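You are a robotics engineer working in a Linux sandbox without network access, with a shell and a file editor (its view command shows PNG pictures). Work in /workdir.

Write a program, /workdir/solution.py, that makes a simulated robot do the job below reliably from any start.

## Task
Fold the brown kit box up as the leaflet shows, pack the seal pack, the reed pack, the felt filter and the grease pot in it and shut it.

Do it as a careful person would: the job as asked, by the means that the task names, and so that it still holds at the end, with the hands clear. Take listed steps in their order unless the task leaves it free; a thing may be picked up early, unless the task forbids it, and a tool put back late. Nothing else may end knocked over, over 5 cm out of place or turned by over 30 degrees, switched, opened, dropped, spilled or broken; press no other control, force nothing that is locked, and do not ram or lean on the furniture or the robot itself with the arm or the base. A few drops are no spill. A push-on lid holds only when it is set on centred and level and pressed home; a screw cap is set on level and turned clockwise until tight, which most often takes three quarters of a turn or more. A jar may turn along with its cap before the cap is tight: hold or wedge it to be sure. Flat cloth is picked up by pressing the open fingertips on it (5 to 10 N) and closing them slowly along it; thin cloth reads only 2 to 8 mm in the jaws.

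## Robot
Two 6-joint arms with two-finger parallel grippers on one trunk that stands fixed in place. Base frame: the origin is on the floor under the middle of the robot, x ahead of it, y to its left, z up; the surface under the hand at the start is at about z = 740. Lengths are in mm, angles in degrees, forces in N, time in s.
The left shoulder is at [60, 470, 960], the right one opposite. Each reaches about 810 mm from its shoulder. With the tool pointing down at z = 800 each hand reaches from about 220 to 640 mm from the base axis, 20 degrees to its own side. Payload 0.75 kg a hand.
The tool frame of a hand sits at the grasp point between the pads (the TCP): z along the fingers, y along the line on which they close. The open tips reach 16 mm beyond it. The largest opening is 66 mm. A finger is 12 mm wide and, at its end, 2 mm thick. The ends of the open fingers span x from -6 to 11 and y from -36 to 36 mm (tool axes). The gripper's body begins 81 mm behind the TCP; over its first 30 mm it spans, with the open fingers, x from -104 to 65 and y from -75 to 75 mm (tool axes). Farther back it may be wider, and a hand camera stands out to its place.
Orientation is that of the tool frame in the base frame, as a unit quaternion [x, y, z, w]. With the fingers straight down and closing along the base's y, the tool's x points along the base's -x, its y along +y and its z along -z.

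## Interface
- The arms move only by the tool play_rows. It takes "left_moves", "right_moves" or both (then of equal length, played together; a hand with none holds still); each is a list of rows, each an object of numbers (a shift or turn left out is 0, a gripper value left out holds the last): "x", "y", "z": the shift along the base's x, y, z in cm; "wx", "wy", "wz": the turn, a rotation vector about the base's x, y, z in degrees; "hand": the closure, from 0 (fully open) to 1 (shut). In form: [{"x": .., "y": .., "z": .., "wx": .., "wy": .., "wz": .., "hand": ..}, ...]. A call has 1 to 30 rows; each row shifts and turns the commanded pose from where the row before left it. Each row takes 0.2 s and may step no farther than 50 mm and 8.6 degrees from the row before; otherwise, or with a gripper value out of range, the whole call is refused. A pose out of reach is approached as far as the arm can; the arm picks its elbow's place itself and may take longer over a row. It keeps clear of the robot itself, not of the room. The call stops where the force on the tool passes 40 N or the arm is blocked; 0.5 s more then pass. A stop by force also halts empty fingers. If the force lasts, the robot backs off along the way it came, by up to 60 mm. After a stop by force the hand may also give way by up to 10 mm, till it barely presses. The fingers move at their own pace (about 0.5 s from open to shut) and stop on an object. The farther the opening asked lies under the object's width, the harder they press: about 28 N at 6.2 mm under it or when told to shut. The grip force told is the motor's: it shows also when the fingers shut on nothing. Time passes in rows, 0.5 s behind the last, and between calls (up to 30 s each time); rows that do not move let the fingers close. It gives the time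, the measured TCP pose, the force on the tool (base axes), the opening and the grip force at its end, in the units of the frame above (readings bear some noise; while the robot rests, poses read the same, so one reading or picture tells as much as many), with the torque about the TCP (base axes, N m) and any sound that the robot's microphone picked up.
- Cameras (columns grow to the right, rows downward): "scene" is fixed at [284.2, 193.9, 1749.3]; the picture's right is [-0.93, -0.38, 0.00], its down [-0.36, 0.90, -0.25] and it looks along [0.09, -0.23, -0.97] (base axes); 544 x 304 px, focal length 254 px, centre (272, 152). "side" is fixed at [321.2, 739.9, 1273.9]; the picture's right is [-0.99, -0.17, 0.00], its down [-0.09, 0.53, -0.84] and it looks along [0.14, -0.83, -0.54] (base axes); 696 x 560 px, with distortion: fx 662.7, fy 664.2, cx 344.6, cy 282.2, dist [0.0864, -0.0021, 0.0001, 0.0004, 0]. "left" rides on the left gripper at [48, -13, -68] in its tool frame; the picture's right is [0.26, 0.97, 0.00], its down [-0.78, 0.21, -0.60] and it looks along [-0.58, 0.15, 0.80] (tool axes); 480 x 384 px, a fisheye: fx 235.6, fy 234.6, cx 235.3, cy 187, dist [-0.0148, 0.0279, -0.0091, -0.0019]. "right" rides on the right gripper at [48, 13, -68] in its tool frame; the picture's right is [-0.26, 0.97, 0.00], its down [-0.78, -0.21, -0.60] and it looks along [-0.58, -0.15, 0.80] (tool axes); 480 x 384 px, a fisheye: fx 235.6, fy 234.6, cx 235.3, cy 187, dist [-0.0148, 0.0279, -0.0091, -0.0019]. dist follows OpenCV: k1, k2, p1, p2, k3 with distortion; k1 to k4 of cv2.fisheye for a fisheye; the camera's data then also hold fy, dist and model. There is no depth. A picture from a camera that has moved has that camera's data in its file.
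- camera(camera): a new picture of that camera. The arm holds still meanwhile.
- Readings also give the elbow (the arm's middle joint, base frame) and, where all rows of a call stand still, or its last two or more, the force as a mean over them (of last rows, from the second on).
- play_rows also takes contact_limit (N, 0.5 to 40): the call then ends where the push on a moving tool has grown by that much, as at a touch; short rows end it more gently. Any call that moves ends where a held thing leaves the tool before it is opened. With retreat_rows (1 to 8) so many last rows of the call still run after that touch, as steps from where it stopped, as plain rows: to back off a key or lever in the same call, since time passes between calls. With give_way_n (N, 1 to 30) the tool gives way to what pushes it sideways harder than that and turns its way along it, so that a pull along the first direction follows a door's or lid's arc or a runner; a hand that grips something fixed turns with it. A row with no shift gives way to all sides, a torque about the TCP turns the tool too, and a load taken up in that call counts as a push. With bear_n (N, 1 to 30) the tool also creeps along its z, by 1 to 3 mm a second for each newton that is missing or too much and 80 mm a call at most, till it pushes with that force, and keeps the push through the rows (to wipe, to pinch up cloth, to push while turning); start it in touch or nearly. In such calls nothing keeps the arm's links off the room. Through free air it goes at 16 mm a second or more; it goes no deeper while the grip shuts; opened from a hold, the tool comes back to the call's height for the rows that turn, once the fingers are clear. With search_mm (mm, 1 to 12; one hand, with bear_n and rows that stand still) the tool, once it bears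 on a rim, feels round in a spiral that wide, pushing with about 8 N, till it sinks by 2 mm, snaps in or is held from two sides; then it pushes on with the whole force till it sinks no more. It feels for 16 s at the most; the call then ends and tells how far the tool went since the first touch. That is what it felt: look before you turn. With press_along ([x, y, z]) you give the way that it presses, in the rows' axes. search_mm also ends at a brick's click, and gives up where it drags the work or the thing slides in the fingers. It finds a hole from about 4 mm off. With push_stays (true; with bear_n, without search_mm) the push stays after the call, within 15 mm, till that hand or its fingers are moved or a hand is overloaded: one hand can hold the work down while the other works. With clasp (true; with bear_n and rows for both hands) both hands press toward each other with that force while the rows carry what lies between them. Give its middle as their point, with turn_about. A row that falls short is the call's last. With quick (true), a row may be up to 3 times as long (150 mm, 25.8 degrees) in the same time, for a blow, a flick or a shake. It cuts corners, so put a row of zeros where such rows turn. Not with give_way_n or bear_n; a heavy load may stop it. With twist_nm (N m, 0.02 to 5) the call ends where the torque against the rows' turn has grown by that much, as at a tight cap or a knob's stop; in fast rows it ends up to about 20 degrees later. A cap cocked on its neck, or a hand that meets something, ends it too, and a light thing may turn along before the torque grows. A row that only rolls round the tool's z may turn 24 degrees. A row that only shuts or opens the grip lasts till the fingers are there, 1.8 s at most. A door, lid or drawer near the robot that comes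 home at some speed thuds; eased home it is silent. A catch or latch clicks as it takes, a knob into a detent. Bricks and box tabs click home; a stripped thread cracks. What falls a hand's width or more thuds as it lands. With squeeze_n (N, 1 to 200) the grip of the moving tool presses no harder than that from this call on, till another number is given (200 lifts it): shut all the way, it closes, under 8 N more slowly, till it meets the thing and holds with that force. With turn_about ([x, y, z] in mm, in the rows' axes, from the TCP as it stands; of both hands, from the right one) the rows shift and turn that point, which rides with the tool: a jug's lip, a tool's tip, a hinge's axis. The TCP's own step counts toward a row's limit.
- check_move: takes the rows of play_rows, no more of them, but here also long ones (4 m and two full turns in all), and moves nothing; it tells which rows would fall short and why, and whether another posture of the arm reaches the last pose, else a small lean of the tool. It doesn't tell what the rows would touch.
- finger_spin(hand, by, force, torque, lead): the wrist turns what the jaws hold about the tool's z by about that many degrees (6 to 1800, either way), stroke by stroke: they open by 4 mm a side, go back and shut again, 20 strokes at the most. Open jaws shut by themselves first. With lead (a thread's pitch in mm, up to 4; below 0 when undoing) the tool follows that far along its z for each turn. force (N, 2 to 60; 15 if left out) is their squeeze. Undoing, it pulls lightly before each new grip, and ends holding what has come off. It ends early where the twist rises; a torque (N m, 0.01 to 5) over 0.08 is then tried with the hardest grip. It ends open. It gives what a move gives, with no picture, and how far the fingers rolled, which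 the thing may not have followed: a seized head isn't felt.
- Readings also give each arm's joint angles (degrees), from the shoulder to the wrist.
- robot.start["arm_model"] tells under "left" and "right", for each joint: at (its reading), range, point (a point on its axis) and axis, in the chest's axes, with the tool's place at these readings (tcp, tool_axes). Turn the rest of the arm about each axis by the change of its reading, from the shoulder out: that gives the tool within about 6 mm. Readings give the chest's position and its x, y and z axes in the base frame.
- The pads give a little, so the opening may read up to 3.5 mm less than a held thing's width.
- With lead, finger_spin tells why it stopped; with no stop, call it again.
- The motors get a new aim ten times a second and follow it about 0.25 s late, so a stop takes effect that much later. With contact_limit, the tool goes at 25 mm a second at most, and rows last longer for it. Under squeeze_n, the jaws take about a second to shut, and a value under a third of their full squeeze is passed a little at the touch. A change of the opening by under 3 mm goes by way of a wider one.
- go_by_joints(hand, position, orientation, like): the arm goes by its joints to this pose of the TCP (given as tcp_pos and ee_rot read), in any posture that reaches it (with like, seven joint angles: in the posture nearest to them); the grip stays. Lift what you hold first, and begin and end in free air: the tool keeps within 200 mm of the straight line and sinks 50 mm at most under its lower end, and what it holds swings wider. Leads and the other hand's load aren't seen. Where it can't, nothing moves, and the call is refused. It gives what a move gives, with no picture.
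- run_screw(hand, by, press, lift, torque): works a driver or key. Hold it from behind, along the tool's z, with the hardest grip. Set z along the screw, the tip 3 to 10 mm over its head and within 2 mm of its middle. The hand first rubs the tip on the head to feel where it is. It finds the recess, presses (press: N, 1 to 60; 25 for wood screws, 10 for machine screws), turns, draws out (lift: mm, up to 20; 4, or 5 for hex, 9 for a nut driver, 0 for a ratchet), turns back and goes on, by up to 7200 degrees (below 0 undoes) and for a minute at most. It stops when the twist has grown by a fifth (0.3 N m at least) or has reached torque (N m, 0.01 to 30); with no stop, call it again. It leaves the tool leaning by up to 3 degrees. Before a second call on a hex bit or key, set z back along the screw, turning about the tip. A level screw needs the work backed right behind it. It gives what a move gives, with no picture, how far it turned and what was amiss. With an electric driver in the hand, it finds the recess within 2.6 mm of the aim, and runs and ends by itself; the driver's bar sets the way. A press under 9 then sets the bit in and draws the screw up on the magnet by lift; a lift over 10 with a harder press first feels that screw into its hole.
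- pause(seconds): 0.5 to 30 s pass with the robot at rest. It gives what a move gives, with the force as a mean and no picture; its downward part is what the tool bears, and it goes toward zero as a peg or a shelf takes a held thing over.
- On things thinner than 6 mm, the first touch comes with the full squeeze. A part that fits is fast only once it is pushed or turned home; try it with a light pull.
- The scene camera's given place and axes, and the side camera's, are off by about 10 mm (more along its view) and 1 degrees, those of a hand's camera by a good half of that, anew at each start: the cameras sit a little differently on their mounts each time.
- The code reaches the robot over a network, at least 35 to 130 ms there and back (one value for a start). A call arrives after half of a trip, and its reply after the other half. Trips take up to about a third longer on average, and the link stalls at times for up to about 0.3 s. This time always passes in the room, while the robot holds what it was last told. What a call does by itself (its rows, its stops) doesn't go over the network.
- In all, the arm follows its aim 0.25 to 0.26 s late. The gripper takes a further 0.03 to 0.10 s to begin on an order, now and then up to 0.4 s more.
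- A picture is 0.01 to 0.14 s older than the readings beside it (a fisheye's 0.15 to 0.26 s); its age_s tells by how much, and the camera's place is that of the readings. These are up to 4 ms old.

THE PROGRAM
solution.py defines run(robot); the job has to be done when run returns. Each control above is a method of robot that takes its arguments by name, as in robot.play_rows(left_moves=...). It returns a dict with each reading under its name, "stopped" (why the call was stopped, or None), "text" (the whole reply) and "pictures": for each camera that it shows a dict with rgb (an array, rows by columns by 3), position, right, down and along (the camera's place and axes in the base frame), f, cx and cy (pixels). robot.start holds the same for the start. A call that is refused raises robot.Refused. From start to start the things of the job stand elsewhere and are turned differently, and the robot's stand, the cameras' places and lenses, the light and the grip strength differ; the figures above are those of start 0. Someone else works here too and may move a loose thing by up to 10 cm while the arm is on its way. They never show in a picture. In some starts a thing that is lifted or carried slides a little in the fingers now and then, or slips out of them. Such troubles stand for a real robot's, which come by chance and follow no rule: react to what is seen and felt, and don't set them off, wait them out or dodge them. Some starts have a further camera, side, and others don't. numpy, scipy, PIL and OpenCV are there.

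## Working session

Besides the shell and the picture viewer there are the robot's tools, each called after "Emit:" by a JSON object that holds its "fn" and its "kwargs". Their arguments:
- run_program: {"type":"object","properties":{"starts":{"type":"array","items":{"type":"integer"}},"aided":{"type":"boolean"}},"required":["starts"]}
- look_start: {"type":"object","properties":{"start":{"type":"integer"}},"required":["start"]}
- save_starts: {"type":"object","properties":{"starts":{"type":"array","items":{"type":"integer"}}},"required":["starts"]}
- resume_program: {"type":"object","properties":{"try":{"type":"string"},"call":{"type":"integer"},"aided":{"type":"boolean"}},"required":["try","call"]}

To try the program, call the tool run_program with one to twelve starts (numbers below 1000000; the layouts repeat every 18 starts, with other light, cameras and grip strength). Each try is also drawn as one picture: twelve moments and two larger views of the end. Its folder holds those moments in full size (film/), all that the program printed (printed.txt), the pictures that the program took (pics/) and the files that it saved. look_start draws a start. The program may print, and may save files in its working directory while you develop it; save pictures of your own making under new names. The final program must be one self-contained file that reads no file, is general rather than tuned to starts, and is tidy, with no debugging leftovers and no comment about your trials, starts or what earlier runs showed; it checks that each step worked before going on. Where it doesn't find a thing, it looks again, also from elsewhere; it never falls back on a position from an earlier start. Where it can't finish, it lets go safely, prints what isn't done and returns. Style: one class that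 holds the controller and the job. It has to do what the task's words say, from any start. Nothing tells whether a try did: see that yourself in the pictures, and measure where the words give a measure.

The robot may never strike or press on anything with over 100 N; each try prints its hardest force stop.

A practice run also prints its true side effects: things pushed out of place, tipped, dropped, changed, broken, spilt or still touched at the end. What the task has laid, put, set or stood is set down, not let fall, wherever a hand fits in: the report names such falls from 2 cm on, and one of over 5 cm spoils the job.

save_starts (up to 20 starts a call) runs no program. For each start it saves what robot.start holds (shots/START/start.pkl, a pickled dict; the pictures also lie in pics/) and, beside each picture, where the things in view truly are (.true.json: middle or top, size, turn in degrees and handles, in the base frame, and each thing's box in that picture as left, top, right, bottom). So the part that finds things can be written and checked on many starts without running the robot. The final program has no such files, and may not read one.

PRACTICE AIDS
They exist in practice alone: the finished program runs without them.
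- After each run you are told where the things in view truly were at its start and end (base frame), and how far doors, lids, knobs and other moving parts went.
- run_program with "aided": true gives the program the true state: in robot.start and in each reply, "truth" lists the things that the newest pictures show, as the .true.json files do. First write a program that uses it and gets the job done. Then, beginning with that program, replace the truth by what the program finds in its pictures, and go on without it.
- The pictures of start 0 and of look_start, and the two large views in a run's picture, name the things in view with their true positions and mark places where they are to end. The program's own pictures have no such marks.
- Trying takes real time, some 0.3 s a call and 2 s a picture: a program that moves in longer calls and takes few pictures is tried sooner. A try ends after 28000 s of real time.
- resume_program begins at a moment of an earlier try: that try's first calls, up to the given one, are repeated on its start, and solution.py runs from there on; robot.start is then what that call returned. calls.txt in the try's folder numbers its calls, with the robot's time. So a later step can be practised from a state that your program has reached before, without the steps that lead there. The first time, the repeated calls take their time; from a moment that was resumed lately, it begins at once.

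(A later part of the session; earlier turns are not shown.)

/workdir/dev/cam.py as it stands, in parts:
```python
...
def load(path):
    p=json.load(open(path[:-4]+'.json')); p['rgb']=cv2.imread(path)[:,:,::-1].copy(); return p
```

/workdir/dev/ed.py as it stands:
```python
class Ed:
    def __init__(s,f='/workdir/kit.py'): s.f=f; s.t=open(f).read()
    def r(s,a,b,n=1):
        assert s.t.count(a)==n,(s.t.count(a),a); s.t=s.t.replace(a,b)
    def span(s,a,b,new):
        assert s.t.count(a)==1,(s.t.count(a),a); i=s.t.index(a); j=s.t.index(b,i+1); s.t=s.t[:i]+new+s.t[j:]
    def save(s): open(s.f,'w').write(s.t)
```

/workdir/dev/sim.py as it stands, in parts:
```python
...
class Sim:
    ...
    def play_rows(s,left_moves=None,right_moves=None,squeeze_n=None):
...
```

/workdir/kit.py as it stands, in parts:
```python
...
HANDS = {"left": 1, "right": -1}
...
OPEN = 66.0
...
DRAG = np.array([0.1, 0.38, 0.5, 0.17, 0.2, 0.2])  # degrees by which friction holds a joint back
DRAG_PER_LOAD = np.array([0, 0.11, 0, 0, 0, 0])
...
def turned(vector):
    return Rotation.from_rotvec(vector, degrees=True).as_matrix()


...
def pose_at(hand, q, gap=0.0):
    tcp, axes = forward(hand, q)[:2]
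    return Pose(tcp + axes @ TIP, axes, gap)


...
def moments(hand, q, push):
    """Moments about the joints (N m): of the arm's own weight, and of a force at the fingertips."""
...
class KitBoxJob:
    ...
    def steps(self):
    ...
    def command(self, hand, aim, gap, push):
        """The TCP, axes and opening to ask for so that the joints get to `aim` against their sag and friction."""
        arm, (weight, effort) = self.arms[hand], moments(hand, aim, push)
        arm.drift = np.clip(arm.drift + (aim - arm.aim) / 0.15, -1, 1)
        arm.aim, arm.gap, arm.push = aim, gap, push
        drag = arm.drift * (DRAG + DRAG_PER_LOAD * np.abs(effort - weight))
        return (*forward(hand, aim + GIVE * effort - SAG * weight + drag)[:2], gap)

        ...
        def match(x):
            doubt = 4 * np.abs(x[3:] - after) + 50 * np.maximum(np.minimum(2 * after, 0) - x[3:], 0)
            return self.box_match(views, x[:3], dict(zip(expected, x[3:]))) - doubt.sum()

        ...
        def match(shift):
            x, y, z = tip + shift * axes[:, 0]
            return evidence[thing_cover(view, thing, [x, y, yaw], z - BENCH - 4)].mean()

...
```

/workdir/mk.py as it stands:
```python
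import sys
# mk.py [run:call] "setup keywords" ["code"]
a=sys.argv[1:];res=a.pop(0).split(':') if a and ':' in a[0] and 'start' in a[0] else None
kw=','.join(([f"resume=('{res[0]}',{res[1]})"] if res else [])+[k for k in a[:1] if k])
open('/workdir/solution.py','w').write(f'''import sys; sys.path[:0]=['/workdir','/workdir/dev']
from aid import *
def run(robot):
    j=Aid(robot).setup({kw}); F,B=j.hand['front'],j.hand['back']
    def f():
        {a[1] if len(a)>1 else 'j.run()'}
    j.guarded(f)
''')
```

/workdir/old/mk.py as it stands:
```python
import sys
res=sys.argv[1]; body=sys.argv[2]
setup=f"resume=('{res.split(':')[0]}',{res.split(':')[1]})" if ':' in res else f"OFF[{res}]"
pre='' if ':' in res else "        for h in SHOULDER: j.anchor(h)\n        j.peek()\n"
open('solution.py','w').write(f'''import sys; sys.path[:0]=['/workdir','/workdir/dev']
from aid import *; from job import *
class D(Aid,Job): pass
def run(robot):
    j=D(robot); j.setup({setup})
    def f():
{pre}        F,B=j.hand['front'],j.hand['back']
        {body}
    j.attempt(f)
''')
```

```bash
cd /workdir && ./T 092 201 108 290 '^@|engage|prise|fold_up:902|hold' | cut -c1-110;  ./T 092 201 356 383 '^@|engage|prise|fold_up:902|hold' | cut -c1-110; echo; for d in runs/090_* runs/092_*; do s=${d##*_start}; echo "$s $(awk '/^@6 /{p=1} /^@7 |^@99/{p=0} p' $d/log.txt | grep -E 'engage|prise' | sed -n '1,4p' | sed -E 's/#[0-9]+ [a-z_]+:[0-9]+ F \[[^]]*\]//; s/g6[56].[0-9]//; s/  */ /g; s/\. / /g; s/\.\]/]/g; s/\[ /[/g; s/@ box \[[^]]*\]//' | tr '\n' '|')"; done
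```

```text
@2 #108 185s fold up one side
#113 hold:815 B [-0 -2 5] e [-0.1 -2.2 0.3] f [8 -7 21] g0.0
#116 engage:870 F [-120 -38 6] e [0.1 0.8 1.3] f [-13 -7 16] g66.0
#117 engage:874 F [-112 -39 6] e [-2 -0.3 0.6] f [-29 -8 14] g66.0
#118 prise:887 F [-111 -38 10] e [-1.1 0.1 -3.4] f [-17 -1 -8] g66.0
#119 prise:890 F [-106 -39 28] e [-1.7 -0.1 -3.8] f [-19 -1 -4] g66.0
#120 prise:892 F [-120 -38 33] e [1.4 0.9 1.1] f [8 3 -5] g65.7
#121 engage:870 F [-119 -37 7] e [1.2 1.3 1.9] f [-8 -5 12] g66.0
#122 engage:874 F [-110 -38 6] e [1.5 0.4 0.7] f [-20 -4 8] g66.0
#123 fold_up:902 F [-25 -37 33] e [-2.2 1.9 6.4] f [-20 -3 17] g66.0
@ box [431 -55 19] [5.5 4.9 0.7] near side 90/90 near front ear -23/-23 near back ear -24/nan
@3 #132 263s fold up the other side
@ box [420 -54 0] [4.5 5.1 0.4]
#149 hold:815 B [1 -0 5] e [1.4 -0.5 0.3] f [-11 7 20] g0.0
#152 engage:870 F [123 -40 7] e [2.9 -1 2.2] f [-17 -10 5] g65.7
#153 engage:874 F [112 -42 7] e [2.1 -3.3 1.8] f [19 1 -3] g66.0
#154 prise:887 F [111 -43 17] e [1.7 -4.1 2.6] f [15 -2 -5] g66.0
#155 prise:890 F [105 -43 34] e [1.1 -4.4 1.2] f [27 4 -2] g66.0
#156 prise:892 F [121 -38 35] e [-0.5 0.8 3.7] f [-15 -7 2] g66.0
#157 engage:870 F [120 -39 7] e [-0.3 -0.7 2 ] f [-13 -7 6] g66.0
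#158 engage:874 F [111 -40 6] e [-0.6 -1.7 1.8] f [23 6 -3] g66.0
#159 fold_up:902 F [26 -40 35] e [2.7 -1.1 8.4] f [14 5 11] g66.0
@ box [420 -55 0] [5.2 4.9 0.2] far side 95/nan far front ear -34/-36 far back ear -41/nan
@4 #167 364s turn in the far front ear
#171 hold:815 B [2 98 5] e [2.3 -1.5 0.4] f [1 0 10] g0.0
@ box [421 -55 0] [5.9 4.6 0.2] far front ear 85/88
@5 #187 424s turn in the near front ear
#191 hold:815 B [1 97 6] e [0.7 -2.5 0.6] f [-5 3 8] g0.0
@ box [420 -55 0] [5.3 4.9 0.2] near front ear 85/85
@6 #205 482s roll the front wall in
#209 hold:815 B [1 51 6] e [1.3 -1.4 1 ] f [-3 10 20] g0.0
#212 engage:870 F [-2 -169 7] e [-1.7 -0.5 1.1] f [2 2 4] g66.0
#213 engage:874 F [-1 -160 7] e [-0.6 -1.5 1.8] f [-11 -22 4] g66.0
#214 prise:887 F [1 -159 21] e [1.1 0 5.8] f [-3 -19 -4] g66.0
#216 prise:890 F [-7 -127 50] e [-7 17 1.5] f [-1 -1 -6] g66.0
#217 prise:892 F [2 -171 48] e [1.7 -0.2 4.5] f [10 6 -4] g66.0
#218 engage:870 F [-0 -169 9] e [-0 -0.5 2.9] f [2 1 5] g66.0
#219 engage:874 F [-2 -148 11] e [-2 13.3 4.4] f [-5 -3 3] g66.0
#220 fold_up:902 F [-0 -113 62] e [-0.3 7.6 7.9] f [-3 -1 -3] g66.0
@ box [422 -56 0] [4.6 4.5 0.5] front wall 0/0 inner wall -0/-0
@ at fold_front:966 bend_inner_wall:989 check_fold:807 # 229
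@ PRINT Trying to roll the front wall in: the inner wall stands at -0 degrees
@ box [421 -56 1] [4.4 4.7 0.5] front wall -0/0 inner wall -1/-0
@6 #234 543s roll the front wall in
#238 hold:815 B [-1 49 5] e [-0.6 -3.4 0.4] f [-7 12 23] g0.0
#241 engage:870 F [1 -171 9] e [0.8 -2.1 2.4] f [2 0 4] g66.0
#242 engage:874 F [-3 -145 12] e [-2.6 13.6 5.7] f [-7 -5 3] g66.0
#243 prise:887 F [-1 -130 30] e [-0.9 28.1 14.4] f [1 0 -6] g66.0
#246 prise:890 F [-10 -123 49] e [-10.4 20.9 -0.5] f [-1 -1 -7] g66.0
#247 prise:892 F [2 -168 46] e [2.1 2.5 2.6] f [10 6 -4] g66.0
#248 engage:870 F [0 -170 7] e [0 -1 1.3] f [1 1 3] g66.0
#249 engage:874 F [2 -161 8] e [1.5 -0.3 3.5] f [-7 -16 11] g66.0
#250 fold_up:902 F [2 -113 63] e [2.2 7.2 9.1] f [-2 -2 -3] g66.0
@ box [422 -58 0] [5.2 4.1 0.5] front wall -0/0 inner wall 1/-0
@ at fold_front:966 bend_inner_wall:989 check_fold:807 # 259
@ PRINT Trying to roll the front wall in: the inner wall stands at 1 degrees
@ box [422 -58 0] [5 3.9 0.5] front wall -1/0 inner wall 0/-0
@6 #264 619s roll the front wall in
#268 hold:815 B [2 49 5] e [2.1 -3 0.1] f [1 5 20] g0.0
#271 engage:870 F [1 -170 6] e [1.4 -1.1 -0.2] f [2 1 3] g66.0
#272 engage:874 F [1 -160 6] e [0.6 -0.9 2.8] f [-16 -23 13] g66.0
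#273 prise:887 F [3 -159 16] e [2.5 -0.2 2.4] f [-2 -26 -4] g66.0
#276 prise:890 F [4 -133 53] e [3.9 11.2 6.5] f [4 -10 4] g66.0
#277 prise:892 F [2 -170 47] e [2.1 0.8 4 ] f [9 6 -5] g66.0
#278 engage:870 F [1 -171 7] e [0.6 -1.8 0.7] f [2 1 4] g66.0
#279 engage:874 F [-0 -151 8] e [-0.4 10 3.6] f [-6 -7 3] g66.0
#280 fold_up:902 F [3 -117 61] e [2.7 3.3 7.1] f [-2 -5 -2] g66.0
@ box [424 -56 2] [5.2 5.1 0.6] front wall -1/0 inner wall 26/26
@9 #356 882s fold the far wing
#362 hold:815 F [-20 175 5] e [0 1.3 0.4] f [-3 3 17] g0.0
#365 engage:870 B [107 227 6] e [-0.2 -0.1 0.5] f [-11 5 9] g65.4
#366 engage:874 B [99 229 6] e [1.9 1.9 2.5] f [17 -1 -0] g66.0
#367 prise:887 B [97 230 12] e [0.5 2.8 -0.2] f [20 -1 -6] g66.0
#368 prise:890 B [94 233 22] e [1.4 5.9 -4.5] f [24 -3 -4] g66.0
#369 prise:892 B [108 227 28] e [-1 -0.5 0.7] f [-13 6 2] g66.0
#370 engage:870 B [108 227 6] e [0.7 0.4 0.5] f [2 -1 4] g66.0
#371 engage:874 B [99 228 6] e [0.2 0.5 3.3] f [14 -1 2] g66.0
#372 fold_up:902 B [24 227 22] e [-1 -0.4 0.3] f [4 -1 7] g66.0
@ box [427 -53 3] [4.9 4.7 0.2] far wing 102/99
@10 #383 962s fold the near wing

100  e [-2 -0.6 -2.8] f [2 1 5] | e [0.4 -0.3 0.8] f [-11 -18 6] | e [1.4 0.1 0.7] f [0 -17 -5] | e [1.4 7.5 4 ] f [1 -9 2] |
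104  e [-2.3 -0.2 0 ] f [3 2 4] | e [1.3 -0.6 2 ] f [-5 -15 12] | e [2.3 0 1.7] f [-3 -21 -5] | e [-3.1 11.4 -1.5] f [1 -5 -6] |
107  e [0.1 -2.2 -1 ] f [-2 0 9] | e [3.2 0.3 1.9] f [-9 -19 13] | e [3.6 0.1 0.1] f [-0 -19 -6] | e [-2.2 10 -2.5] f [-1 -5 -4] |
109  e [-3.1 0.1 -0.3] f [0 2 4] | e [0.6 0.2 1.9] f [-11 -20 11] | e [0.7 0.9 0.8] f [-2 -19 -6] | e [1.6 9.8 5.3] f [2 -9 1] |
112  e [-0.1 0.1 -0.8] f [1 -0 6] | e [2.5 -0.2 1.9] f [-11 -20 11] | e [3.9 -0.2 1.9] f [-3 -19 -5] | e [3.5 10.6 6.6] f [4 -8 0] |
113  e [-1 3.9 0.2] f [3 1 8] | e [1.1 -1.5 1.8] f [-15 -23 9] | e [3.3 -0 0.3] f [2 -20 -4] | e [3.4 11.4 7.2] f [4 -7 3] |
114  e [-1.4 0.2 0.1] f [1 1 13] | e [2.1 -1 2.2] f [-7 -16 11] | e [1.9 0.1 1.2] f [-3 -20 -6] | e [-2.8 11.7 -0.9] f [1 -6 -4] |
115  e [-2 -2 -1] f [3 2 3] | e [-0.3 -0.4 0.5] f [-10 -19 4] | e [1.1 -0.1 1 ] f [-0 -18 -6] | e [0.2 5.1 2 ] f [2 -7 -1] |
116  e [-1.5 1.1 -0.3] f [-1 -0 2] | e [2.3 0.5 1.2] f [-10 -19 8] | e [4.8 1.7 3 ] f [-0 -17 -5] | e [3.5 11.7 6.7] f [5 -4 0] |
117  e [0.6 -0.4 -1.3] f [3 3 9] | e [3.6 0 2.2] f [-5 -16 13] | e [4.1 -0.4 -1 ] f [6 -15 -7] | e [-3.3 11.4 -1.4] f [5 -2 -3] |
123  e [0.4 0.9 -1.5] f [1 0 11] | e [2.8 -0.6 1.1] f [-6 -20 18] | e [3 -1.2 -3.6] f [1 -19 -7] | e [3.4 6.6 4.1] f [0 -11 5] |
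126  e [-1.7 -2.1 -0.2] f [-3 -2 7] | e [1.4 -1.5 2.8] f [-4 -18 12] | e [1.6 -0.8 1.9] f [0 -18 -6] | e [-4.9 12.3 0.5] f [0 -5 -5] |
201  e [-1.7 -0.5 1.1] f [2 2 4] | e [-0.6 -1.5 1.8] f [-11 -22 4] | e [1.1 0 5.8] f [-3 -19 -4] | e [-7 17 1.5] f [-1 -1 -6] |
206  e [-1.1 -1.8 -1.4] f [-3 -3 5] | e [1.7 0.8 2.3] f [-9 -18 9] | e [2.3 1.3 3.2] f [-3 -19 -6] | e [3.6 7.9 4.9] f [2 -9 0] |
```

```bash
cd /workdir && sed -n 134,147p kit.py && cat > tmp/ctx12/drag.py <<'E'
import sys,glob,pickle,re
sys.path[:0]=['/workdir','/workdir/dev']
from kit import *
np.set_printoptions(precision=2,suppress=True,linewidth=200)
D={}
for d in sorted(glob.glob('runs/09[02]_*')+glob.glob('runs/08[0-3]_*')):
    try: sn=pickle.load(open(d+'/snaps.pkl','rb'))
    except Exception as e: continue
    if len(sn)<200: continue
    for l in open(d+'/log.txt'):
        m=re.match(r'#(\d+) (travel|home|look_at_box|survey|calibrate|rise|look_for):(\d+) ([FB])',l)
        if not m or int(m[1]) not in sn: continue
        s=sn[int(m[1])]; hand=dict(zip('BF',list(HANDS)[::s['lid_side']]))[m[4]]; a=s['arms'][hand]
        if a.push.any(): continue
        q=np.array(s['reading'][f'{hand}_joint angles'])[[0,1,3,4,5,6]]; q=q*[-1,1,1,-1,1,-1] if hand=='left' else q
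        D.setdefault((d[5:],hand),[]).append((int(m[1]),m[2],a.aim.copy(),a.drift.copy(),q,moments(hand,a.aim,np.zeros(3))[0]))
pickle.dump(D,open('tmp/ctx12/D.pkl','wb'))
for k,v in D.items():
    aim,dr,q,w=[np.array([x[i] for x in v]) for i in (2,3,4,5)]
    out=[];res=[];off=[]
    for j in range(6):
        model=DRAG[j]+DRAG_PER_LOAD[j]*abs(w[:,j])
        A=np.c_[dr[:,j]*model,np.ones(len(v))]; y=aim[:,j]-q[:,j]; c=np.linalg.lstsq(A,y,rcond=None)[0]
        out.append(1+c[0]);off.append(c[1]);res.append((y-A@c).std())
    print(k[0],k[1][0],len(v),np.array(out),np.array(off)[[1,2,4]],np.array(res)[:3])
E
python3 tmp/ctx12/drag.py | tail -52
```

```text
def moments(hand, q, push):
    """Moments about the joints (N m): of the arm's own weight, and of a force at the fingertips."""
    tcp, tool, elbow, wrist = forward(hand, q)
    shoulder, fore = SHOULDER[hand], about_z(q[0]) @ about_y(q[1] + q[2])
    axes = np.array([UP, fore[:, 1], fore[:, 1], fore[:, 2], (fore @ about_z(q[3]))[:, 1], tool[:, 2]])
    joints = np.array([shoulder, shoulder, elbow, wrist, wrist, wrist])
    weight = np.zeros(6)
    for mass, centre, n in ((0.79, shoulder + 0.68 * (elbow - shoulder), 2), (0.74, elbow + 0.62 * (wrist - elbow), 4),
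                            (0.12, wrist + 45 * tool[:, 2], 5), (0.62, wrist + tool @ [-12, 0, 115], 6)):
        lever = centre - joints[:n]
        weight[:n] += mass * 9.81e-3 * (lever[:, 0] * axes[:n, 1] - lever[:, 1] * axes[:n, 0])
    return weight, np.cross(axes, tcp + tool @ TIP - joints) @ push / 1000


080_start40 l 102 [1.18 1.11 0.52 0.49 0.77 1.02] [-0.13  0.41 -0.27] [0.21 0.41 0.88]
080_start40 r 111 [0.69 0.98 0.78 1.07 0.71 1.17] [-0.19  0.28  0.05] [0.2  0.33 0.53]
080_start42 l 72 [1.64 1.03 0.81 0.76 1.06 1.38] [-0.08  0.27 -0.18] [0.12 0.16 0.24]
080_start42 r 83 [1.29 0.96 1.06 1.39 1.25 1.19] [-0.03  0.07  0.03] [0.18 0.23 0.31]
080_start43 l 106 [1.22 1.07 0.8  0.7  1.06 0.73] [ 0.    0.2  -0.11] [0.17 0.38 0.55]
080_start43 r 110 [0.85 1.   1.24 0.81 1.32 1.41] [ 0.02 -0.37  0.32] [0.22 0.37 0.6 ]
080_start50 l 106 [1.16 1.06 1.1  0.97 1.43 0.66] [ 0.15 -0.12  0.06] [0.18 0.39 0.66]
080_start50 r 110 [1.02 1.01 1.   0.91 1.24 0.87] [ 0.12 -0.17  0.14] [0.18 0.25 0.38]
080_start51 l 105 [0.94 1.07 0.93 1.02 1.26 1.06] [-0.09 -0.04  0.19] [0.12 0.22 0.48]
080_start51 r 110 [1.37 1.08 1.01 0.95 0.84 1.29] [-0.05  0.12  0.08] [0.12 0.18 0.3 ]
080_start52 l 89 [1.27 1.09 0.79 0.64 1.14 1.01] [-0.07 -0.    0.08] [0.12 0.18 0.3 ]
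080_start52 r 85 [1.21 0.97 1.04 1.23 1.41 1.37] [ 0.05  0.03 -0.02] [0.12 0.25 0.32]
080_start54 l 118 [1.29 0.94 1.12 0.95 1.51 1.41] [-0.11  0.05  0.12] [0.19 0.26 0.45]
080_start54 r 100 [1.2  1.03 0.99 0.89 1.39 1.06] [-0.    0.26 -0.2 ] [0.14 0.31 0.33]
080_start56 l 107 [1.17 0.94 1.   0.7  1.12 1.09] [ 0.23 -0.22  0.05] [0.16 0.3  0.48]
080_start56 r 122 [1.35 1.03 0.63 1.   0.95 0.98] [-0.14  0.47 -0.2 ] [0.19 0.28 0.55]
080_start57 l 104 [0.97 1.08 1.21 0.72 1.1  0.71] [0.   0.03 0.03] [0.17 0.37 0.65]
080_start57 r 117 [1.33 1.06 0.78 1.1  0.65 1.06] [ 0.06  0.33 -0.25] [0.23 0.31 0.54]
080_start66 l 117 [1.1  1.05 1.   0.97 0.96 1.15] [-0.01  0.13  0.01] [0.12 0.3  0.46]
080_start66 r 99 [1.35 1.09 1.03 0.48 1.01 0.95] [-0.04  0.07 -0.01] [0.13 0.22 0.36]
090_start100 r 107 [1.37 0.98 0.66 0.64 0.88 1.17] [-0.27  0.52 -0.08] [0.13 0.3  0.54]
090_start100 l 99 [0.86 0.95 1.12 0.84 1.52 1.22] [-0.02 -0.13  0.31] [0.14 0.25 0.34]
090_start104 l 106 [1.45 1.13 0.97 0.93 0.73 0.86] [ 0.07  0.07 -0.06] [0.13 0.23 0.42]
090_start104 r 110 [1.48 1.06 0.9  0.98 1.1  1.18] [-0.07  0.33 -0.11] [0.16 0.26 0.55]
090_start107 l 109 [0.96 1.05 0.9  0.71 1.54 1.16] [-0.09  0.09  0.04] [0.16 0.28 0.45]
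090_start107 r 110 [1.01 1.07 0.91 1.2  1.11 1.44] [-0.23  0.17  0.1 ] [0.13 0.27 0.4 ]
090_start109 l 101 [1.12 1.07 1.02 1.04 1.35 1.15] [-0.12  0.2   0.06] [0.13 0.22 0.4 ]
090_start109 r 115 [1.45 1.03 0.84 0.95 1.3  1.31] [-0.03 -0.07  0.14] [0.16 0.34 0.64]
090_start112 l 102 [1.01 1.06 0.95 0.41 1.03 1.2 ] [-0.07  0.17 -0.07] [0.22 0.34 0.56]
090_start112 r 114 [0.96 0.94 0.86 0.71 1.04 0.71] [0.06 0.08 0.04] [0.19 0.23 0.37]
090_start113 l 101 [1.25 0.96 1.06 0.59 1.28 1.04] [ 0.01 -0.13  0.19] [0.14 0.23 0.34]
090_start113 r 109 [1.68 1.11 0.64 1.03 0.87 1.19] [-0.26  0.38 -0.03] [0.17 0.27 0.44]
090_start114 r 111 [1.29 0.95 1.   1.09 1.39 1.36] [ 0.06  0.11 -0.04] [0.13 0.23 0.39]
090_start114 l 95 [1.3  1.04 0.99 0.84 1.71 1.14] [0.04 0.03 0.  ] [0.16 0.28 0.56]
090_start115 l 107 [1.84 1.15 0.38 0.56 0.28 0.7 ] [-0.27  0.68 -0.34] [0.14 0.3  0.77]
090_start115 r 109 [1.33 1.04 1.03 0.89 0.91 1.43] [ 0.05 -0.26  0.27] [0.14 0.23 0.31]
090_start116 r 116 [1.3  0.98 0.64 0.93 1.08 1.24] [-0.24  0.47 -0.14] [0.15 0.27 0.45]
090_start116 l 102 [1.64 1.01 0.54 0.67 0.64 0.98] [ 0.04  0.29 -0.22] [0.21 0.33 0.65]
090_start117 l 96 [1.58 0.92 1.02 0.34 1.73 0.75] [-0.16  0.14  0.06] [0.18 0.35 0.56]
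090_start117 r 98 [1.12 1.03 1.14 0.46 1.16 1.14] [-0.08  0.05 -0.01] [0.15 0.3  0.43]
090_start123 l 110 [1.23 1.08 1.06 1.11 1.45 1.13] [-0.07 -0.03  0.15] [0.14 0.3  0.45]
090_start123 r 105 [1.95 1.09 0.49 0.85 0.41 1.42] [-0.42  0.72 -0.23] [0.19 0.38 0.77]
090_start126 l 118 [0.6  0.95 1.09 0.87 1.45 0.81] [ 0.06 -0.16  0.23] [0.2  0.29 0.5 ]
090_start126 r 100 [1.08 1.03 1.02 0.58 1.47 0.83] [ 0.01  0.07 -0.04] [0.16 0.29 0.45]
092_start201 l 81 [2.16 1.02 1.04 0.56 1.44 1.8 ] [-0.22  0.11  0.07] [0.22 0.29 0.38]
092_start201 r 80 [1.11 1.07 0.84 1.24 0.82 1.31] [ 0.02  0.39 -0.29] [0.18 0.27 0.5 ]
092_start206 l 67 [1.46 0.99 1.12 0.45 1.23 1.21] [ 0.18 -0.25  0.17] [0.17 0.27 0.46]
092_start206 r 70 [1.38 0.99 0.73 1.18 1.15 1.06] [-0.07  0.25 -0.07] [0.14 0.23 0.41]
```

```bash
cd /workdir && cat > tmp/ctx12/drag2.py <<'E'
import sys,pickle
sys.path[:0]=['/workdir','/workdir/dev']
from kit import *
np.set_printoptions(precision=1,suppress=True,linewidth=220)
D=pickle.load(open('tmp/ctx12/D.pkl','rb'))
def err(k): return np.array([pose_at(k[1],x[4]).tip-pose_at(k[1],x[2]).tip for x in D[k]])
for k in [('092_start201','right'),('090_start115','left'),('090_start123','right')]:
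    e=err(k); print(k); 
    anch=[l.split()[0] for l in open(f'runs/{k[0]}/calls.txt') if 'go_by' in l]; print('anch',anch)
    print(' '.join(f'{x[0]}{x[1][0]}:{a[0]:.0f},{a[1]:.0f},{a[2]:.0f}' for x,a in zip(D[k],e) if x[1] in('travel',)))
for g in (0,.1,.2,.3,.5):
    R=[]
    for k in D:
        e=err(k); b=np.zeros(3)
        for x,a in zip(D[k],e):
            if x[1]=='travel': R.append(a-b)
            if x[1]!='rise': b=b+g*np.clip(a-b,-5,5)
    R=np.array(R); print(g,R.mean(0),R.std(0),np.percentile(abs(R),[50,95],axis=0).ravel())
E
python3 tmp/ctx12/drag2.py
```

```text
('092_start201', 'right')
anch ['1', '2', '309', '311']
91t:0,-3,1 92t:2,-1,1 101t:-0,1,-1 102t:1,-0,1 114t:1,-1,1 115t:-0,1,-0 134t:-0,0,2 135t:-0,1,1 150t:-1,-1,2 151t:-1,-2,1 173t:1,2,4 174t:2,1,3 193t:1,-0,4 194t:1,1,4 210t:1,1,4 211t:2,0,3 239t:0,0,5 240t:1,-2,7 269t:0,1,3 270t:2,0,3 317t:1,-2,0 318t:1,-2,1 337t:1,0,2 338t:0,1,2 359t:0,1,6 360t:1,2,3 385t:0,-0,3 386t:1,-1,3 400t:0,1,3 401t:-1,0,-1
('090_start115', 'left')
anch ['1', '2', '282', '284']
72t:1,-0,1 73t:1,-1,0 82t:2,-2,2 83t:1,-2,2 90t:-0,-0,-2 99t:2,-0,1 100t:2,0,2 109t:1,-1,-1 130t:1,-1,2 131t:0,-1,2 158t:1,-2,-1 171t:2,-0,2 172t:1,-0,2 196t:2,-1,2 197t:1,-1,1 216t:3,-2,3 217t:1,-1,1 234t:2,-2,2 235t:2,-1,1 261t:2,-2,2 262t:1,-1,2 290t:-0,0,-1 309t:0,-1,2 310t:0,0,0 329t:4,-3,2 330t:0,-0,0 344t:2,-1,2 350t:2,-0,2 351t:1,-1,1 374t:1,-1,2 380t:3,-2,2 381t:0,-1,2 404t:1,-1,3 410t:3,-1,4 411t:1,-1,2 438t:3,-1,3 439t:3,-1,4 460t:2,-2,1 477t:4,-2,4 478t:3,-1,4 487t:5,-1,4 498t:5,-2,5 508t:3,-1,4 520t:2,-3,2 565t:2,-2,5 570t:2,-3,3 574t:1,-2,2
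('090_start123', 'right')
anch ['1', '2', '256', '258']
71t:-0,0,0 72t:1,-0,1 82t:0,0,-1 83t:-0,0,-0 91t:2,0,0 100t:1,2,-1 101t:3,1,1 114t:2,2,0 115t:2,2,1 135t:1,2,-2 148t:1,-0,1 149t:1,1,1 173t:2,1,-0 174t:2,1,-0 193t:2,2,-1 194t:1,2,-0 211t:2,1,-0 212t:1,2,0 238t:2,0,-1 239t:3,1,0 281t:1,2,1 282t:2,0,1 296t:2,2,-1 315t:1,1,-0 316t:0,2,1 330t:1,3,1 336t:1,1,1 337t:1,2,-0 360t:3,4,3 366t:2,2,1 367t:2,2,1 390t:1,3,2 396t:2,1,2 397t:2,2,3 424t:2,3,1 425t:1,3,2 446t:2,3,-0 462t:3,2,0 505t:2,1,1 506t:4,2,2 515t:3,2,3 525t:4,1,2 534t:3,3,2 546t:4,5,0 553t:3,2,2 558t:5,5,1
0 [0.5 0.  0.3] [1.4 1.3 1.6] [0.9 0.9 1.  2.8 2.6 3.3]
0.1 [-0. -0.  0.] [1.1 1.1 1.2] [0.7 0.7 0.8 2.1 2.1 2.4]
0.2 [-0.1 -0.1  0. ] [1.  1.  1.2] [0.7 0.7 0.8 2.  2.1 2.3]
0.3 [-0.1 -0.1  0. ] [1.  1.  1.2] [0.7 0.7 0.7 2.  2.  2.2]
0.5 [-0.1 -0.1  0. ] [1.  1.  1.2] [0.7 0.7 0.7 2.1 2.1 2.4]
```

```bash
cd /workdir && cat > solution.py <<'E'
import numpy as np
def run(robot):
    r=robot.start
    def p(t,r): print(t,r['left_tcp_pos'],r['right_tcp_pos'],r['left_ee_rot'])
    def go(a,b,n,m=30):
        for _ in range(n): r=robot.play_rows(left_moves=[a]*m,right_moves=[b]*m)
        return r
    p('0',go({'x':.1},{'x':.1},1))
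    p('l .004 r .014 x20 (24, 84)',go({'x':.004},{'x':.014},20))
    p('l .0004 r .006 x20 (2.4, 36)',go({'x':.0004},{'x':.006},20))
    p('l wz .004 (2.4deg)',go({'wz':.004},{'x':0},20))
    p('l wz .04 (24deg)',go({'wz':.04},{'x':0},20))
E
```

```text
(no output)
```

Emit:
{"fn": "run_program", "kwargs": {"starts": [201], "aided": true}}

```text
start 201: the program ran to its end; ended at 534 s after 81 calls; force stops 0; side effects: none; picture: runs/093_start201/film.png
truly, at the start (base frame, mm): brown kit box middle [424.0, -60.0, 741.0], turned 18.0 degrees; seal pack middle [586.0, 332.0, 750.0], turned 160.0 degrees; brown kit box inside top [424.0, -58.0, 743.0], turned 18.0 degrees; reed pack middle [347.0, 329.0, 749.0], turned 14.0 degrees; felt filter middle [335.0, -308.0, 750.0], turned 102.0 degrees; grease pot middle [501.0, -331.0, 750.0], turned -69.0 degrees; brown kit box lid middle [359.0, 141.0, 741.0], turned to -0.0 degrees (shut 90.0, open 0.0); brown kit box left lid wing middle [256.0, 111.0, 741.0], turned to 0.0 degrees (shut 90.0, open 0.0); brown kit box back wall middle [391.0, 43.0, 741.0], turned to -0.0 degrees (shut 90.0, open 0.0); brown kit box left back ear middle [279.0, 6.0, 741.0], turned to 0.0 degrees (shut 90.0, open 0.0); brown kit box lid flap middle [329.0, 235.0, 741.0], turned to 0.0 degrees (shut 90.0, open 0.0); brown kit box right lid wing middle [460.0, 177.0, 741.0], turned to 0.0 degrees (shut 90.0, open 0.0); brown kit box right back ear middle [503.0, 79.0, 741.0], turned to 0.0 degrees (shut 90.0, open 0.0); brown kit box left side middle [312.0, -96.0, 741.0], turned to 0.0 degrees (shut 90.0, open 0.0); brown kit box left front ear middle [345.0, -199.0, 741.0], turned to -0.0 degrees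 (shut 90.0, open 0.0); brown kit box right side middle [537.0, -24.0, 741.0], turned to -0.0 degrees (shut 90.0, open 0.0)
truly, at the end (base frame, mm): brown kit box middle [424.0, -60.0, 741.0], turned 18.0 degrees; seal pack middle [586.0, 332.0, 750.0], turned 160.0 degrees; brown kit box inside top [424.0, -58.0, 743.0], turned 18.0 degrees; reed pack middle [347.0, 329.0, 749.0], turned 14.0 degrees; felt filter middle [335.0, -308.0, 750.0], turned 102.0 degrees; grease pot middle [501.0, -331.0, 750.0], turned -69.0 degrees; brown kit box lid middle [359.0, 141.0, 741.0], turned to -0.0 degrees (shut 90.0, open 0.0); brown kit box back wall middle [391.0, 43.0, 741.0], turned to -0.0 degrees (shut 90.0, open 0.0); brown kit box left lid wing middle [256.0, 111.0, 741.0], turned to 0.0 degrees (shut 90.0, open 0.0); brown kit box right lid wing middle [460.0, 177.0, 741.0], turned to 0.0 degrees (shut 90.0, open 0.0); brown kit box lid flap middle [329.0, 235.0, 741.0], turned to 0.0 degrees (shut 90.0, open 0.0); brown kit box left back ear middle [279.0, 6.0, 741.0], turned to 0.0 degrees (shut 90.0, open 0.0); brown kit box right back ear middle [503.0, 79.0, 741.0], turned to 0.0 degrees (shut 90.0, open 0.0); brown kit box front wall middle [457.0, -163.0, 741.0], turned to -0.0 degrees (shut 90.0, open 0.0); brown kit box left side middle [312.0, -96.0, 741.0], turned to 0.0 degrees (shut 90.0, open 0.0); brown kit box wall top middle [467.0, -191.0, 741.0], turned to -0.0 degrees (shut 90.0, open 0.0)
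truly, parts that move: brown kit box lid turns from 90 (shut) to 0 (open) degrees: -0 at the start, -0 to -0 on the way, -0 at the end; brown kit box left lid wing turns from 90 (shut) to 0 (open) degrees: 0 at the start, 0 to 0 on the way, 0 at the end; brown kit box back wall turns from 90 (shut) to 0 (open) degrees: -0 at the start, -0 to -0 on the way, -0 at the end; brown kit box left back ear turns from 90 (shut) to 0 (open) degrees: 0 at the start, 0 to 0 on the way, 0 at the end; brown kit box lid flap turns from 90 (shut) to 0 (open) degrees: 0 at the start, 0 to 0 on the way, 0 at the end; brown kit box right lid wing turns from 90 (shut) to 0 (open) degrees: 0 at the start, 0 to 0 on the way, 0 at the end; brown kit box right back ear turns from 90 (shut) to 0 (open) degrees: 0 at the start, 0 to 0 on the way, 0 at the end; brown kit box left side turns from 90 (shut) to 0 (open) degrees: 0 at the start, 0 to 0 on the way, 0 at the end
0 [365.1, 107.9, 1000.1] [346.0, -156.9, 1075.1] [0.001, 1.0, 0.003, -0.004]
l .004 r .014 x20 (24, 84) [367.3, 107.2, 996.5] [407.1, -155.5, 1076.2] [0.0, 1.0, 0.005, -0.006]
l .0004 r .006 x20 (2.4, 36) [367.5, 107.2, 996.0] [467.4, -155.2, 1075.8] [0.001, 1.0, 0.006, -0.007]
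l wz .004 (2.4deg) [367.5, 107.2, 996.0] [469.4, -155.5, 1070.0] [0.001, 1.0, 0.006, -0.007]
l wz .04 (24deg) [368.1, 107.6, 995.8] [469.2, -155.7, 1069.5] [-0.205, 0.979, 0.009, -0.002]
```

```bash
cd /workdir && python3 - <<'E'
import sys; sys.path.insert(0,'dev')
from ed import Ed
e=Ed()
e.r('''            arm, row = self.arms[hand], dict(zip(("x", "y", "z", "wx", "wy", "wz"), (steps[hand] / count).tolist()))
            if abs(gap - arm.command[2]) > 3.2 or gap == 0 != arm.command[2]:
                row["hand"] = float(np.clip(1 - gap / OPEN, 0, 1))
            arm.command = tcp, axes, gap if "hand" in row else arm.command[2]
''','''            step = np.round(steps[hand] / count, 2)  # the robot takes no finer figures
            row, (tcp, axes, opening) = dict(zip(("x", "y", "z", "wx", "wy", "wz"), step.tolist())), self.arms[hand].command
            if abs(gap - opening) > 3.2 or gap == 0 != opening:
                row["hand"], opening = float(np.clip(1 - gap / OPEN, 0, 1)), gap
            self.arms[hand].command = tcp + 10 * count * step[:3], turned(count * step[3:]) @ axes, opening
''')
e.r('''        for hand, (tcp, axes, gap) in commands.items():
            step =''','''        for hand, (_, _, gap) in commands.items():
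            step =''')
e.r("for _ in range(7):\n            try:\n                step()","for _ in range(10):\n            try:\n                step()")
e.save()
E
sed -n 532,546p kit.py; python3 mk.py ""; grep -l "near wing" runs/084_*/printed.txt
```

```text
    def rows(self, commands):
        """The rows from the hands' last commands to these, as many as their limits call for."""
        steps = {hand: np.r_[(tcp - self.arms[hand].command[0]) / 10, turn_between(self.arms[hand].command[1], axes)]
                 for hand, (tcp, axes, _) in commands.items()}
        count = 1 + int(max(max(np.linalg.norm(s[:3]) / 4.5, np.linalg.norm(s[3:]) / 8.4) for s in steps.values()))
        rows = {}
        for hand, (_, _, gap) in commands.items():
            step = np.round(steps[hand] / count, 2)  # the robot takes no finer figures
            row, (tcp, axes, opening) = dict(zip(("x", "y", "z", "wx", "wy", "wz"), step.tolist())), self.arms[hand].command
            if abs(gap - opening) > 3.2 or gap == 0 != opening:
                row["hand"], opening = float(np.clip(1 - gap / OPEN, 0, 1)), gap
            self.arms[hand].command = tcp + 10 * count * step[:3], turned(count * step[3:]) @ axes, opening
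            rows[f"{hand}_moves"] = row
        return [rows] * count

runs/084_start100/printed.txt
runs/084_start107/printed.txt
runs/084_start108/printed.txt
runs/084_start109/printed.txt
```

Emit:
{"fn": "run_program", "kwargs": {"starts": [201,206,104,212,213,214,215,216,217,218,219,220], "aided": true}}

```text
start 201: the program ran to its end; ended at 1428 s after 606 calls; force stops 1, the hardest at 40 N; side effects: none; picture: runs/094_start201/film.png
truly, at the start (base frame, mm): brown kit box middle [424.0, -60.0, 741.0], turned 18.0 degrees; seal pack middle [586.0, 332.0, 750.0], turned 160.0 degrees; brown kit box inside top [424.0, -58.0, 743.0], turned 18.0 degrees; reed pack middle [347.0, 329.0, 749.0], turned 14.0 degrees; felt filter middle [335.0, -308.0, 750.0], turned 102.0 degrees; grease pot middle [501.0, -331.0, 750.0], turned -69.0 degrees; brown kit box lid middle [359.0, 141.0, 741.0], turned to -0.0 degrees (shut 90.0, open 0.0); brown kit box left lid wing middle [256.0, 111.0, 741.0], turned to 0.0 degrees (shut 90.0, open 0.0); brown kit box back wall middle [391.0, 43.0, 741.0], turned to -0.0 degrees (shut 90.0, open 0.0); brown kit box left back ear middle [279.0, 6.0, 741.0], turned to 0.0 degrees (shut 90.0, open 0.0); brown kit box lid flap middle [329.0, 235.0, 741.0], turned to 0.0 degrees (shut 90.0, open 0.0); brown kit box right lid wing middle [460.0, 177.0, 741.0], turned to 0.0 degrees (shut 90.0, open 0.0); brown kit box right back ear middle [503.0, 79.0, 741.0], turned to 0.0 degrees (shut 90.0, open 0.0); brown kit box left side middle [312.0, -96.0, 741.0], turned to 0.0 degrees (shut 90.0, open 0.0); brown kit box left front ear middle [345.0, -199.0, 741.0], turned to -0.0 degrees (shut 90.0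, open 0.0); brown kit box right side middle [537.0, -24.0, 741.0], turned to -0.0 degrees (shut 90.0, open 0.0)
truly, at the end (base frame, mm): brown kit box middle [428.0, -70.0, 741.0], turned -1.0 degrees; seal pack middle [399.0, -95.0, 753.0], turned -91.0 degrees; brown kit box inside top [428.0, -68.0, 743.0], turned -1.0 degrees; reed pack middle [467.0, -96.0, 752.0], turned 89.0 degrees; felt filter middle [470.0, -31.0, 753.0], turned -169.0 degrees; grease pot middle [408.0, -29.0, 753.0], turned 21.0 degrees; brown kit box wall top middle [426.0, -148.0, 794.0], turned to 93.8 degrees (shut 90.0, open 0.0); brown kit box left front ear middle [364.0, -146.0, 768.0], turned to 89.6 degrees (shut 90.0, open 0.0); brown kit box front wall middle [426.0, -152.0, 768.0], turned to 89.5 degrees (shut 90.0, open 0.0); brown kit box inner wall middle [426.0, -144.0, 768.0], turned to 85.4 degrees (shut 90.0, open 0.0); brown kit box lid flap middle [426.0, -140.0, 772.0], turned to 87.3 degrees (shut 90.0, open 0.0); brown kit box right front ear middle [488.0, -150.0, 768.0], turned to 89.6 degrees (shut 90.0, open 0.0)
truly, parts that move: brown kit box lid turns from 90 (shut) to 0 (open) degrees: -0 at the start, -0.8 to 92.4 on the way, 92.4 at the end; brown kit box left lid wing turns from 90 (shut) to 0 (open) degrees: 0 at the start, 0 to 160.8 on the way, 93.9 at the end; brown kit box back wall turns from 90 (shut) to 0 (open) degrees: -0 at the start, -0.2 to 90.5 on the way, 87.6 at the end; brown kit box left back ear turns from 90 (shut) to 0 (open) degrees: 0 at the start, -59.1 to 145.9 on the way, 89.5 at the end; brown kit box lid flap turns from 90 (shut) to 0 (open) degrees: 0 at the start, 0 to 127.3 on the way, 87.3 at the end; brown kit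 box right lid wing turns from 90 (shut) to 0 (open) degrees: 0 at the start, 0 to 163.8 on the way, 97.7 at the end; brown kit box right back ear turns from 90 (shut) to 0 (open) degrees: 0 at the start, -69.6 to 142.4 on the way, 89.5 at the end; brown kit box left side turns from 90 (shut) to 0 (open) degrees: 0 at the start, 0 to 154.9 on the way, 90.9 at the end

start 206: the program ran to its end; ended at 1402 s after 594 calls; force stops 0; side effects: none; picture: runs/094_start206/film.png
truly, at the start (base frame, mm): brown kit box middle [449.0, -10.0, 741.0], turned -5.0 degrees; seal pack middle [693.0, 309.0, 750.0], turned 128.0 degrees; brown kit box inside top [450.0, -9.0, 743.0], turned -5.0 degrees; reed pack middle [278.0, 417.0, 749.0], turned 49.0 degrees; felt filter middle [444.0, -274.0, 750.0], turned 49.0 degrees; grease pot middle [439.0, -389.0, 750.0], turned 123.0 degrees; brown kit box left front ear middle [322.0, -106.0, 741.0], turned to -0.0 degrees (shut 90.0, open 0.0); brown kit box front wall middle [439.0, -118.0, 741.0], turned to -0.0 degrees (shut 90.0, open 0.0); brown kit box wall top middle [436.0, -148.0, 741.0], turned to -0.0 degrees (shut 90.0, open 0.0); brown kit box left side middle [332.0, 1.0, 741.0], turned to 0.0 degrees (shut 90.0, open 0.0); brown kit box inner wall middle [434.0, -177.0, 741.0], turned to -0.0 degrees (shut 90.0, open 0.0); brown kit box left back ear middle [342.0, 108.0, 741.0], turned to 0.0 degrees (shut 90.0, open 0.0); brown kit box left lid wing middle [363.0, 214.0, 741.0], turned to 0.0 degrees (shut 90.0, open 0.0); brown kit box back wall middle [460.0, 98.0, 741.0], turned to -0.0 degrees (shut 90.0, open 0.0); brown kit box lid middle [469.0, 200.0, 741.0], turned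 to 0.0 degrees (shut 90.0, open 0.0); brown kit box right front ear middle [557.0, -128.0, 741.0], turned to -0.0 degrees (shut 90.0, open 0.0)
truly, at the end (base frame, mm): brown kit box middle [430.0, -65.0, 741.0], turned 0.0 degrees; seal pack middle [401.0, -91.0, 753.0], turned -90.0 degrees; brown kit box inside top [430.0, -63.0, 743.0], turned 0.0 degrees; reed pack middle [470.0, -91.0, 752.0], turned 90.0 degrees; felt filter middle [472.0, -26.0, 753.0], turned 140.0 degrees; grease pot middle [407.0, -28.0, 753.0], turned -145.0 degrees; brown kit box wall top middle [430.0, -144.0, 794.0], turned to 92.7 degrees (shut 90.0, open 0.0); brown kit box left front ear middle [369.0, -144.0, 768.0], turned to 89.6 degrees (shut 90.0, open 0.0); brown kit box front wall middle [430.0, -147.0, 768.0], turned to 89.5 degrees (shut 90.0, open 0.0); brown kit box inner wall middle [430.0, -140.0, 768.0], turned to 86.5 degrees (shut 90.0, open 0.0); brown kit box lid flap middle [430.0, -135.0, 772.0], turned to 87.1 degrees (shut 90.0, open 0.0); brown kit box right front ear middle [493.0, -143.0, 768.0], turned to 89.6 degrees (shut 90.0, open 0.0)
truly, parts that move: brown kit box left front ear turns from 90 (shut) to 0 (open) degrees: -0 at the start, -62.3 to 141.2 on the way, 89.6 at the end; brown kit box front wall turns from 90 (shut) to 0 (open) degrees: -0 at the start, -0.4 to 90.7 on the way, 89.5 at the end; brown kit box wall top turns from 90 (shut) to 0 (open) degrees: -0 at the start, -0.7 to 97.4 on the way, 92.7 at the end; brown kit box left side turns from 90 (shut) to 0 (open) degrees: 0 at the start, 0 to 155.9 on the way, 90.9 at the end; brown kit box inner wall turns from 90 (shut) to 0 (open) degrees: -0 at the start, -0 to 109.8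 on the way, 86.5 at the end; brown kit box left back ear turns from 90 (shut) to 0 (open) degrees: 0 at the start, -61.4 to 146.1 on the way, 89.5 at the end; brown kit box left lid wing turns from 90 (shut) to 0 (open) degrees: 0 at the start, 0 to 161 on the way, 93.9 at the end; brown kit box back wall turns from 90 (shut) to 0 (open) degrees: -0 at the start, -0.3 to 90.5 on the way, 87.6 at the end

start 104: the program ran to its end; ended at 1353 s after 571 calls; force stops 0; side effects: none; picture: runs/094_start104/film.png
truly, at the start (base frame, mm): brown kit box middle [461.0, -44.0, 741.0], turned 0.0 degrees; seal pack middle [652.0, 192.0, 750.0], turned 137.0 degrees; brown kit box inside top [461.0, -42.0, 743.0], turned 0.0 degrees; reed pack middle [373.0, 323.0, 749.0], turned -170.0 degrees; felt filter middle [489.0, -421.0, 750.0], turned -141.0 degrees; grease pot middle [291.0, -277.0, 750.0], turned -31.0 degrees; brown kit box left front ear middle [343.0, -152.0, 741.0], turned to -0.0 degrees (shut 90.0, open 0.0); brown kit box inner wall middle [462.0, -211.0, 741.0], turned to -0.0 degrees (shut 90.0, open 0.0); brown kit box wall top middle [461.0, -182.0, 741.0], turned to -0.0 degrees (shut 90.0, open 0.0); brown kit box front wall middle [461.0, -152.0, 741.0], turned to -0.0 degrees (shut 90.0, open 0.0); brown kit box left side middle [343.0, -44.0, 741.0], turned to 0.0 degrees (shut 90.0, open 0.0); brown kit box left lid wing middle [353.0, 171.0, 741.0], turned to 0.0 degrees (shut 90.0, open 0.0); brown kit box left back ear middle [343.0, 63.0, 741.0], turned to 0.0 degrees (shut 90.0, open 0.0); brown kit box right front ear middle [579.0, -151.0, 741.0], turned to -0.0 degrees (shut 90.0, open 0.0); brown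 kit box lid middle [461.0, 167.0, 741.0], turned to 0.0 degrees (shut 90.0, open 0.0); brown kit box back wall middle [461.0, 64.0, 741.0], turned to -0.0 degrees (shut 90.0, open 0.0)
truly, at the end (base frame, mm): brown kit box middle [426.0, -65.0, 741.0], turned -1.0 degrees; seal pack middle [399.0, -90.0, 753.0], turned -91.0 degrees; brown kit box inside top [426.0, -64.0, 743.0], turned -1.0 degrees; reed pack middle [464.0, -93.0, 752.0], turned -90.0 degrees; felt filter middle [467.0, -26.0, 753.0], turned -52.0 degrees; grease pot middle [405.0, -26.0, 753.0], turned 59.0 degrees; brown kit box wall top middle [425.0, -144.0, 794.0], turned to 93.9 degrees (shut 90.0, open 0.0); brown kit box left front ear middle [363.0, -143.0, 767.0], turned to 89.6 degrees (shut 90.0, open 0.0); brown kit box front wall middle [425.0, -147.0, 768.0], turned to 89.5 degrees (shut 90.0, open 0.0); brown kit box inner wall middle [425.0, -140.0, 768.0], turned to 85.3 degrees (shut 90.0, open 0.0); brown kit box lid flap middle [425.0, -135.0, 771.0], turned to 86.8 degrees (shut 90.0, open 0.0); brown kit box right front ear middle [487.0, -145.0, 768.0], turned to 89.6 degrees (shut 90.0, open 0.0)
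truly, parts that move: brown kit box left front ear turns from 90 (shut) to 0 (open) degrees: -0 at the start, -55.5 to 141.6 on the way, 89.6 at the end; brown kit box inner wall turns from 90 (shut) to 0 (open) degrees: -0 at the start, -0 to 109.8 on the way, 85.3 at the end; brown kit box wall top turns from 90 (shut) to 0 (open) degrees: -0 at the start, -0 to 97.8 on the way, 93.9 at the end; brown kit box front wall turns from 90 (shut) to 0 (open) degrees: -0 at the start, -0.4 to 90.9 on the way, 89.5 at the end; brown kit box left side turns from 90 (shut) to 0 (open) degrees: 0 at the start, 0 to 153.9 on the way, 91.2 at the end; brown kit box left lid wing turns from 90 (shut) to 0 (open) degrees: 0 at the start, 0 to 164.1 on the way, 94 at the end; brown kit box left back ear turns from 90 (shut) to 0 (open) degrees: 0 at the start, -55.5 to 147.6 on the way, 89.5 at the end; brown kit box right front ear turns from 90 (shut) to 0 (open) degrees: -0 at the start, -64.1 to 146.2 on the way, 89.6 at the end

start 212: the program ran to its end; ended at 1374 s after 583 calls; force stops 0; side effects: none; picture: runs/094_start212/film.png
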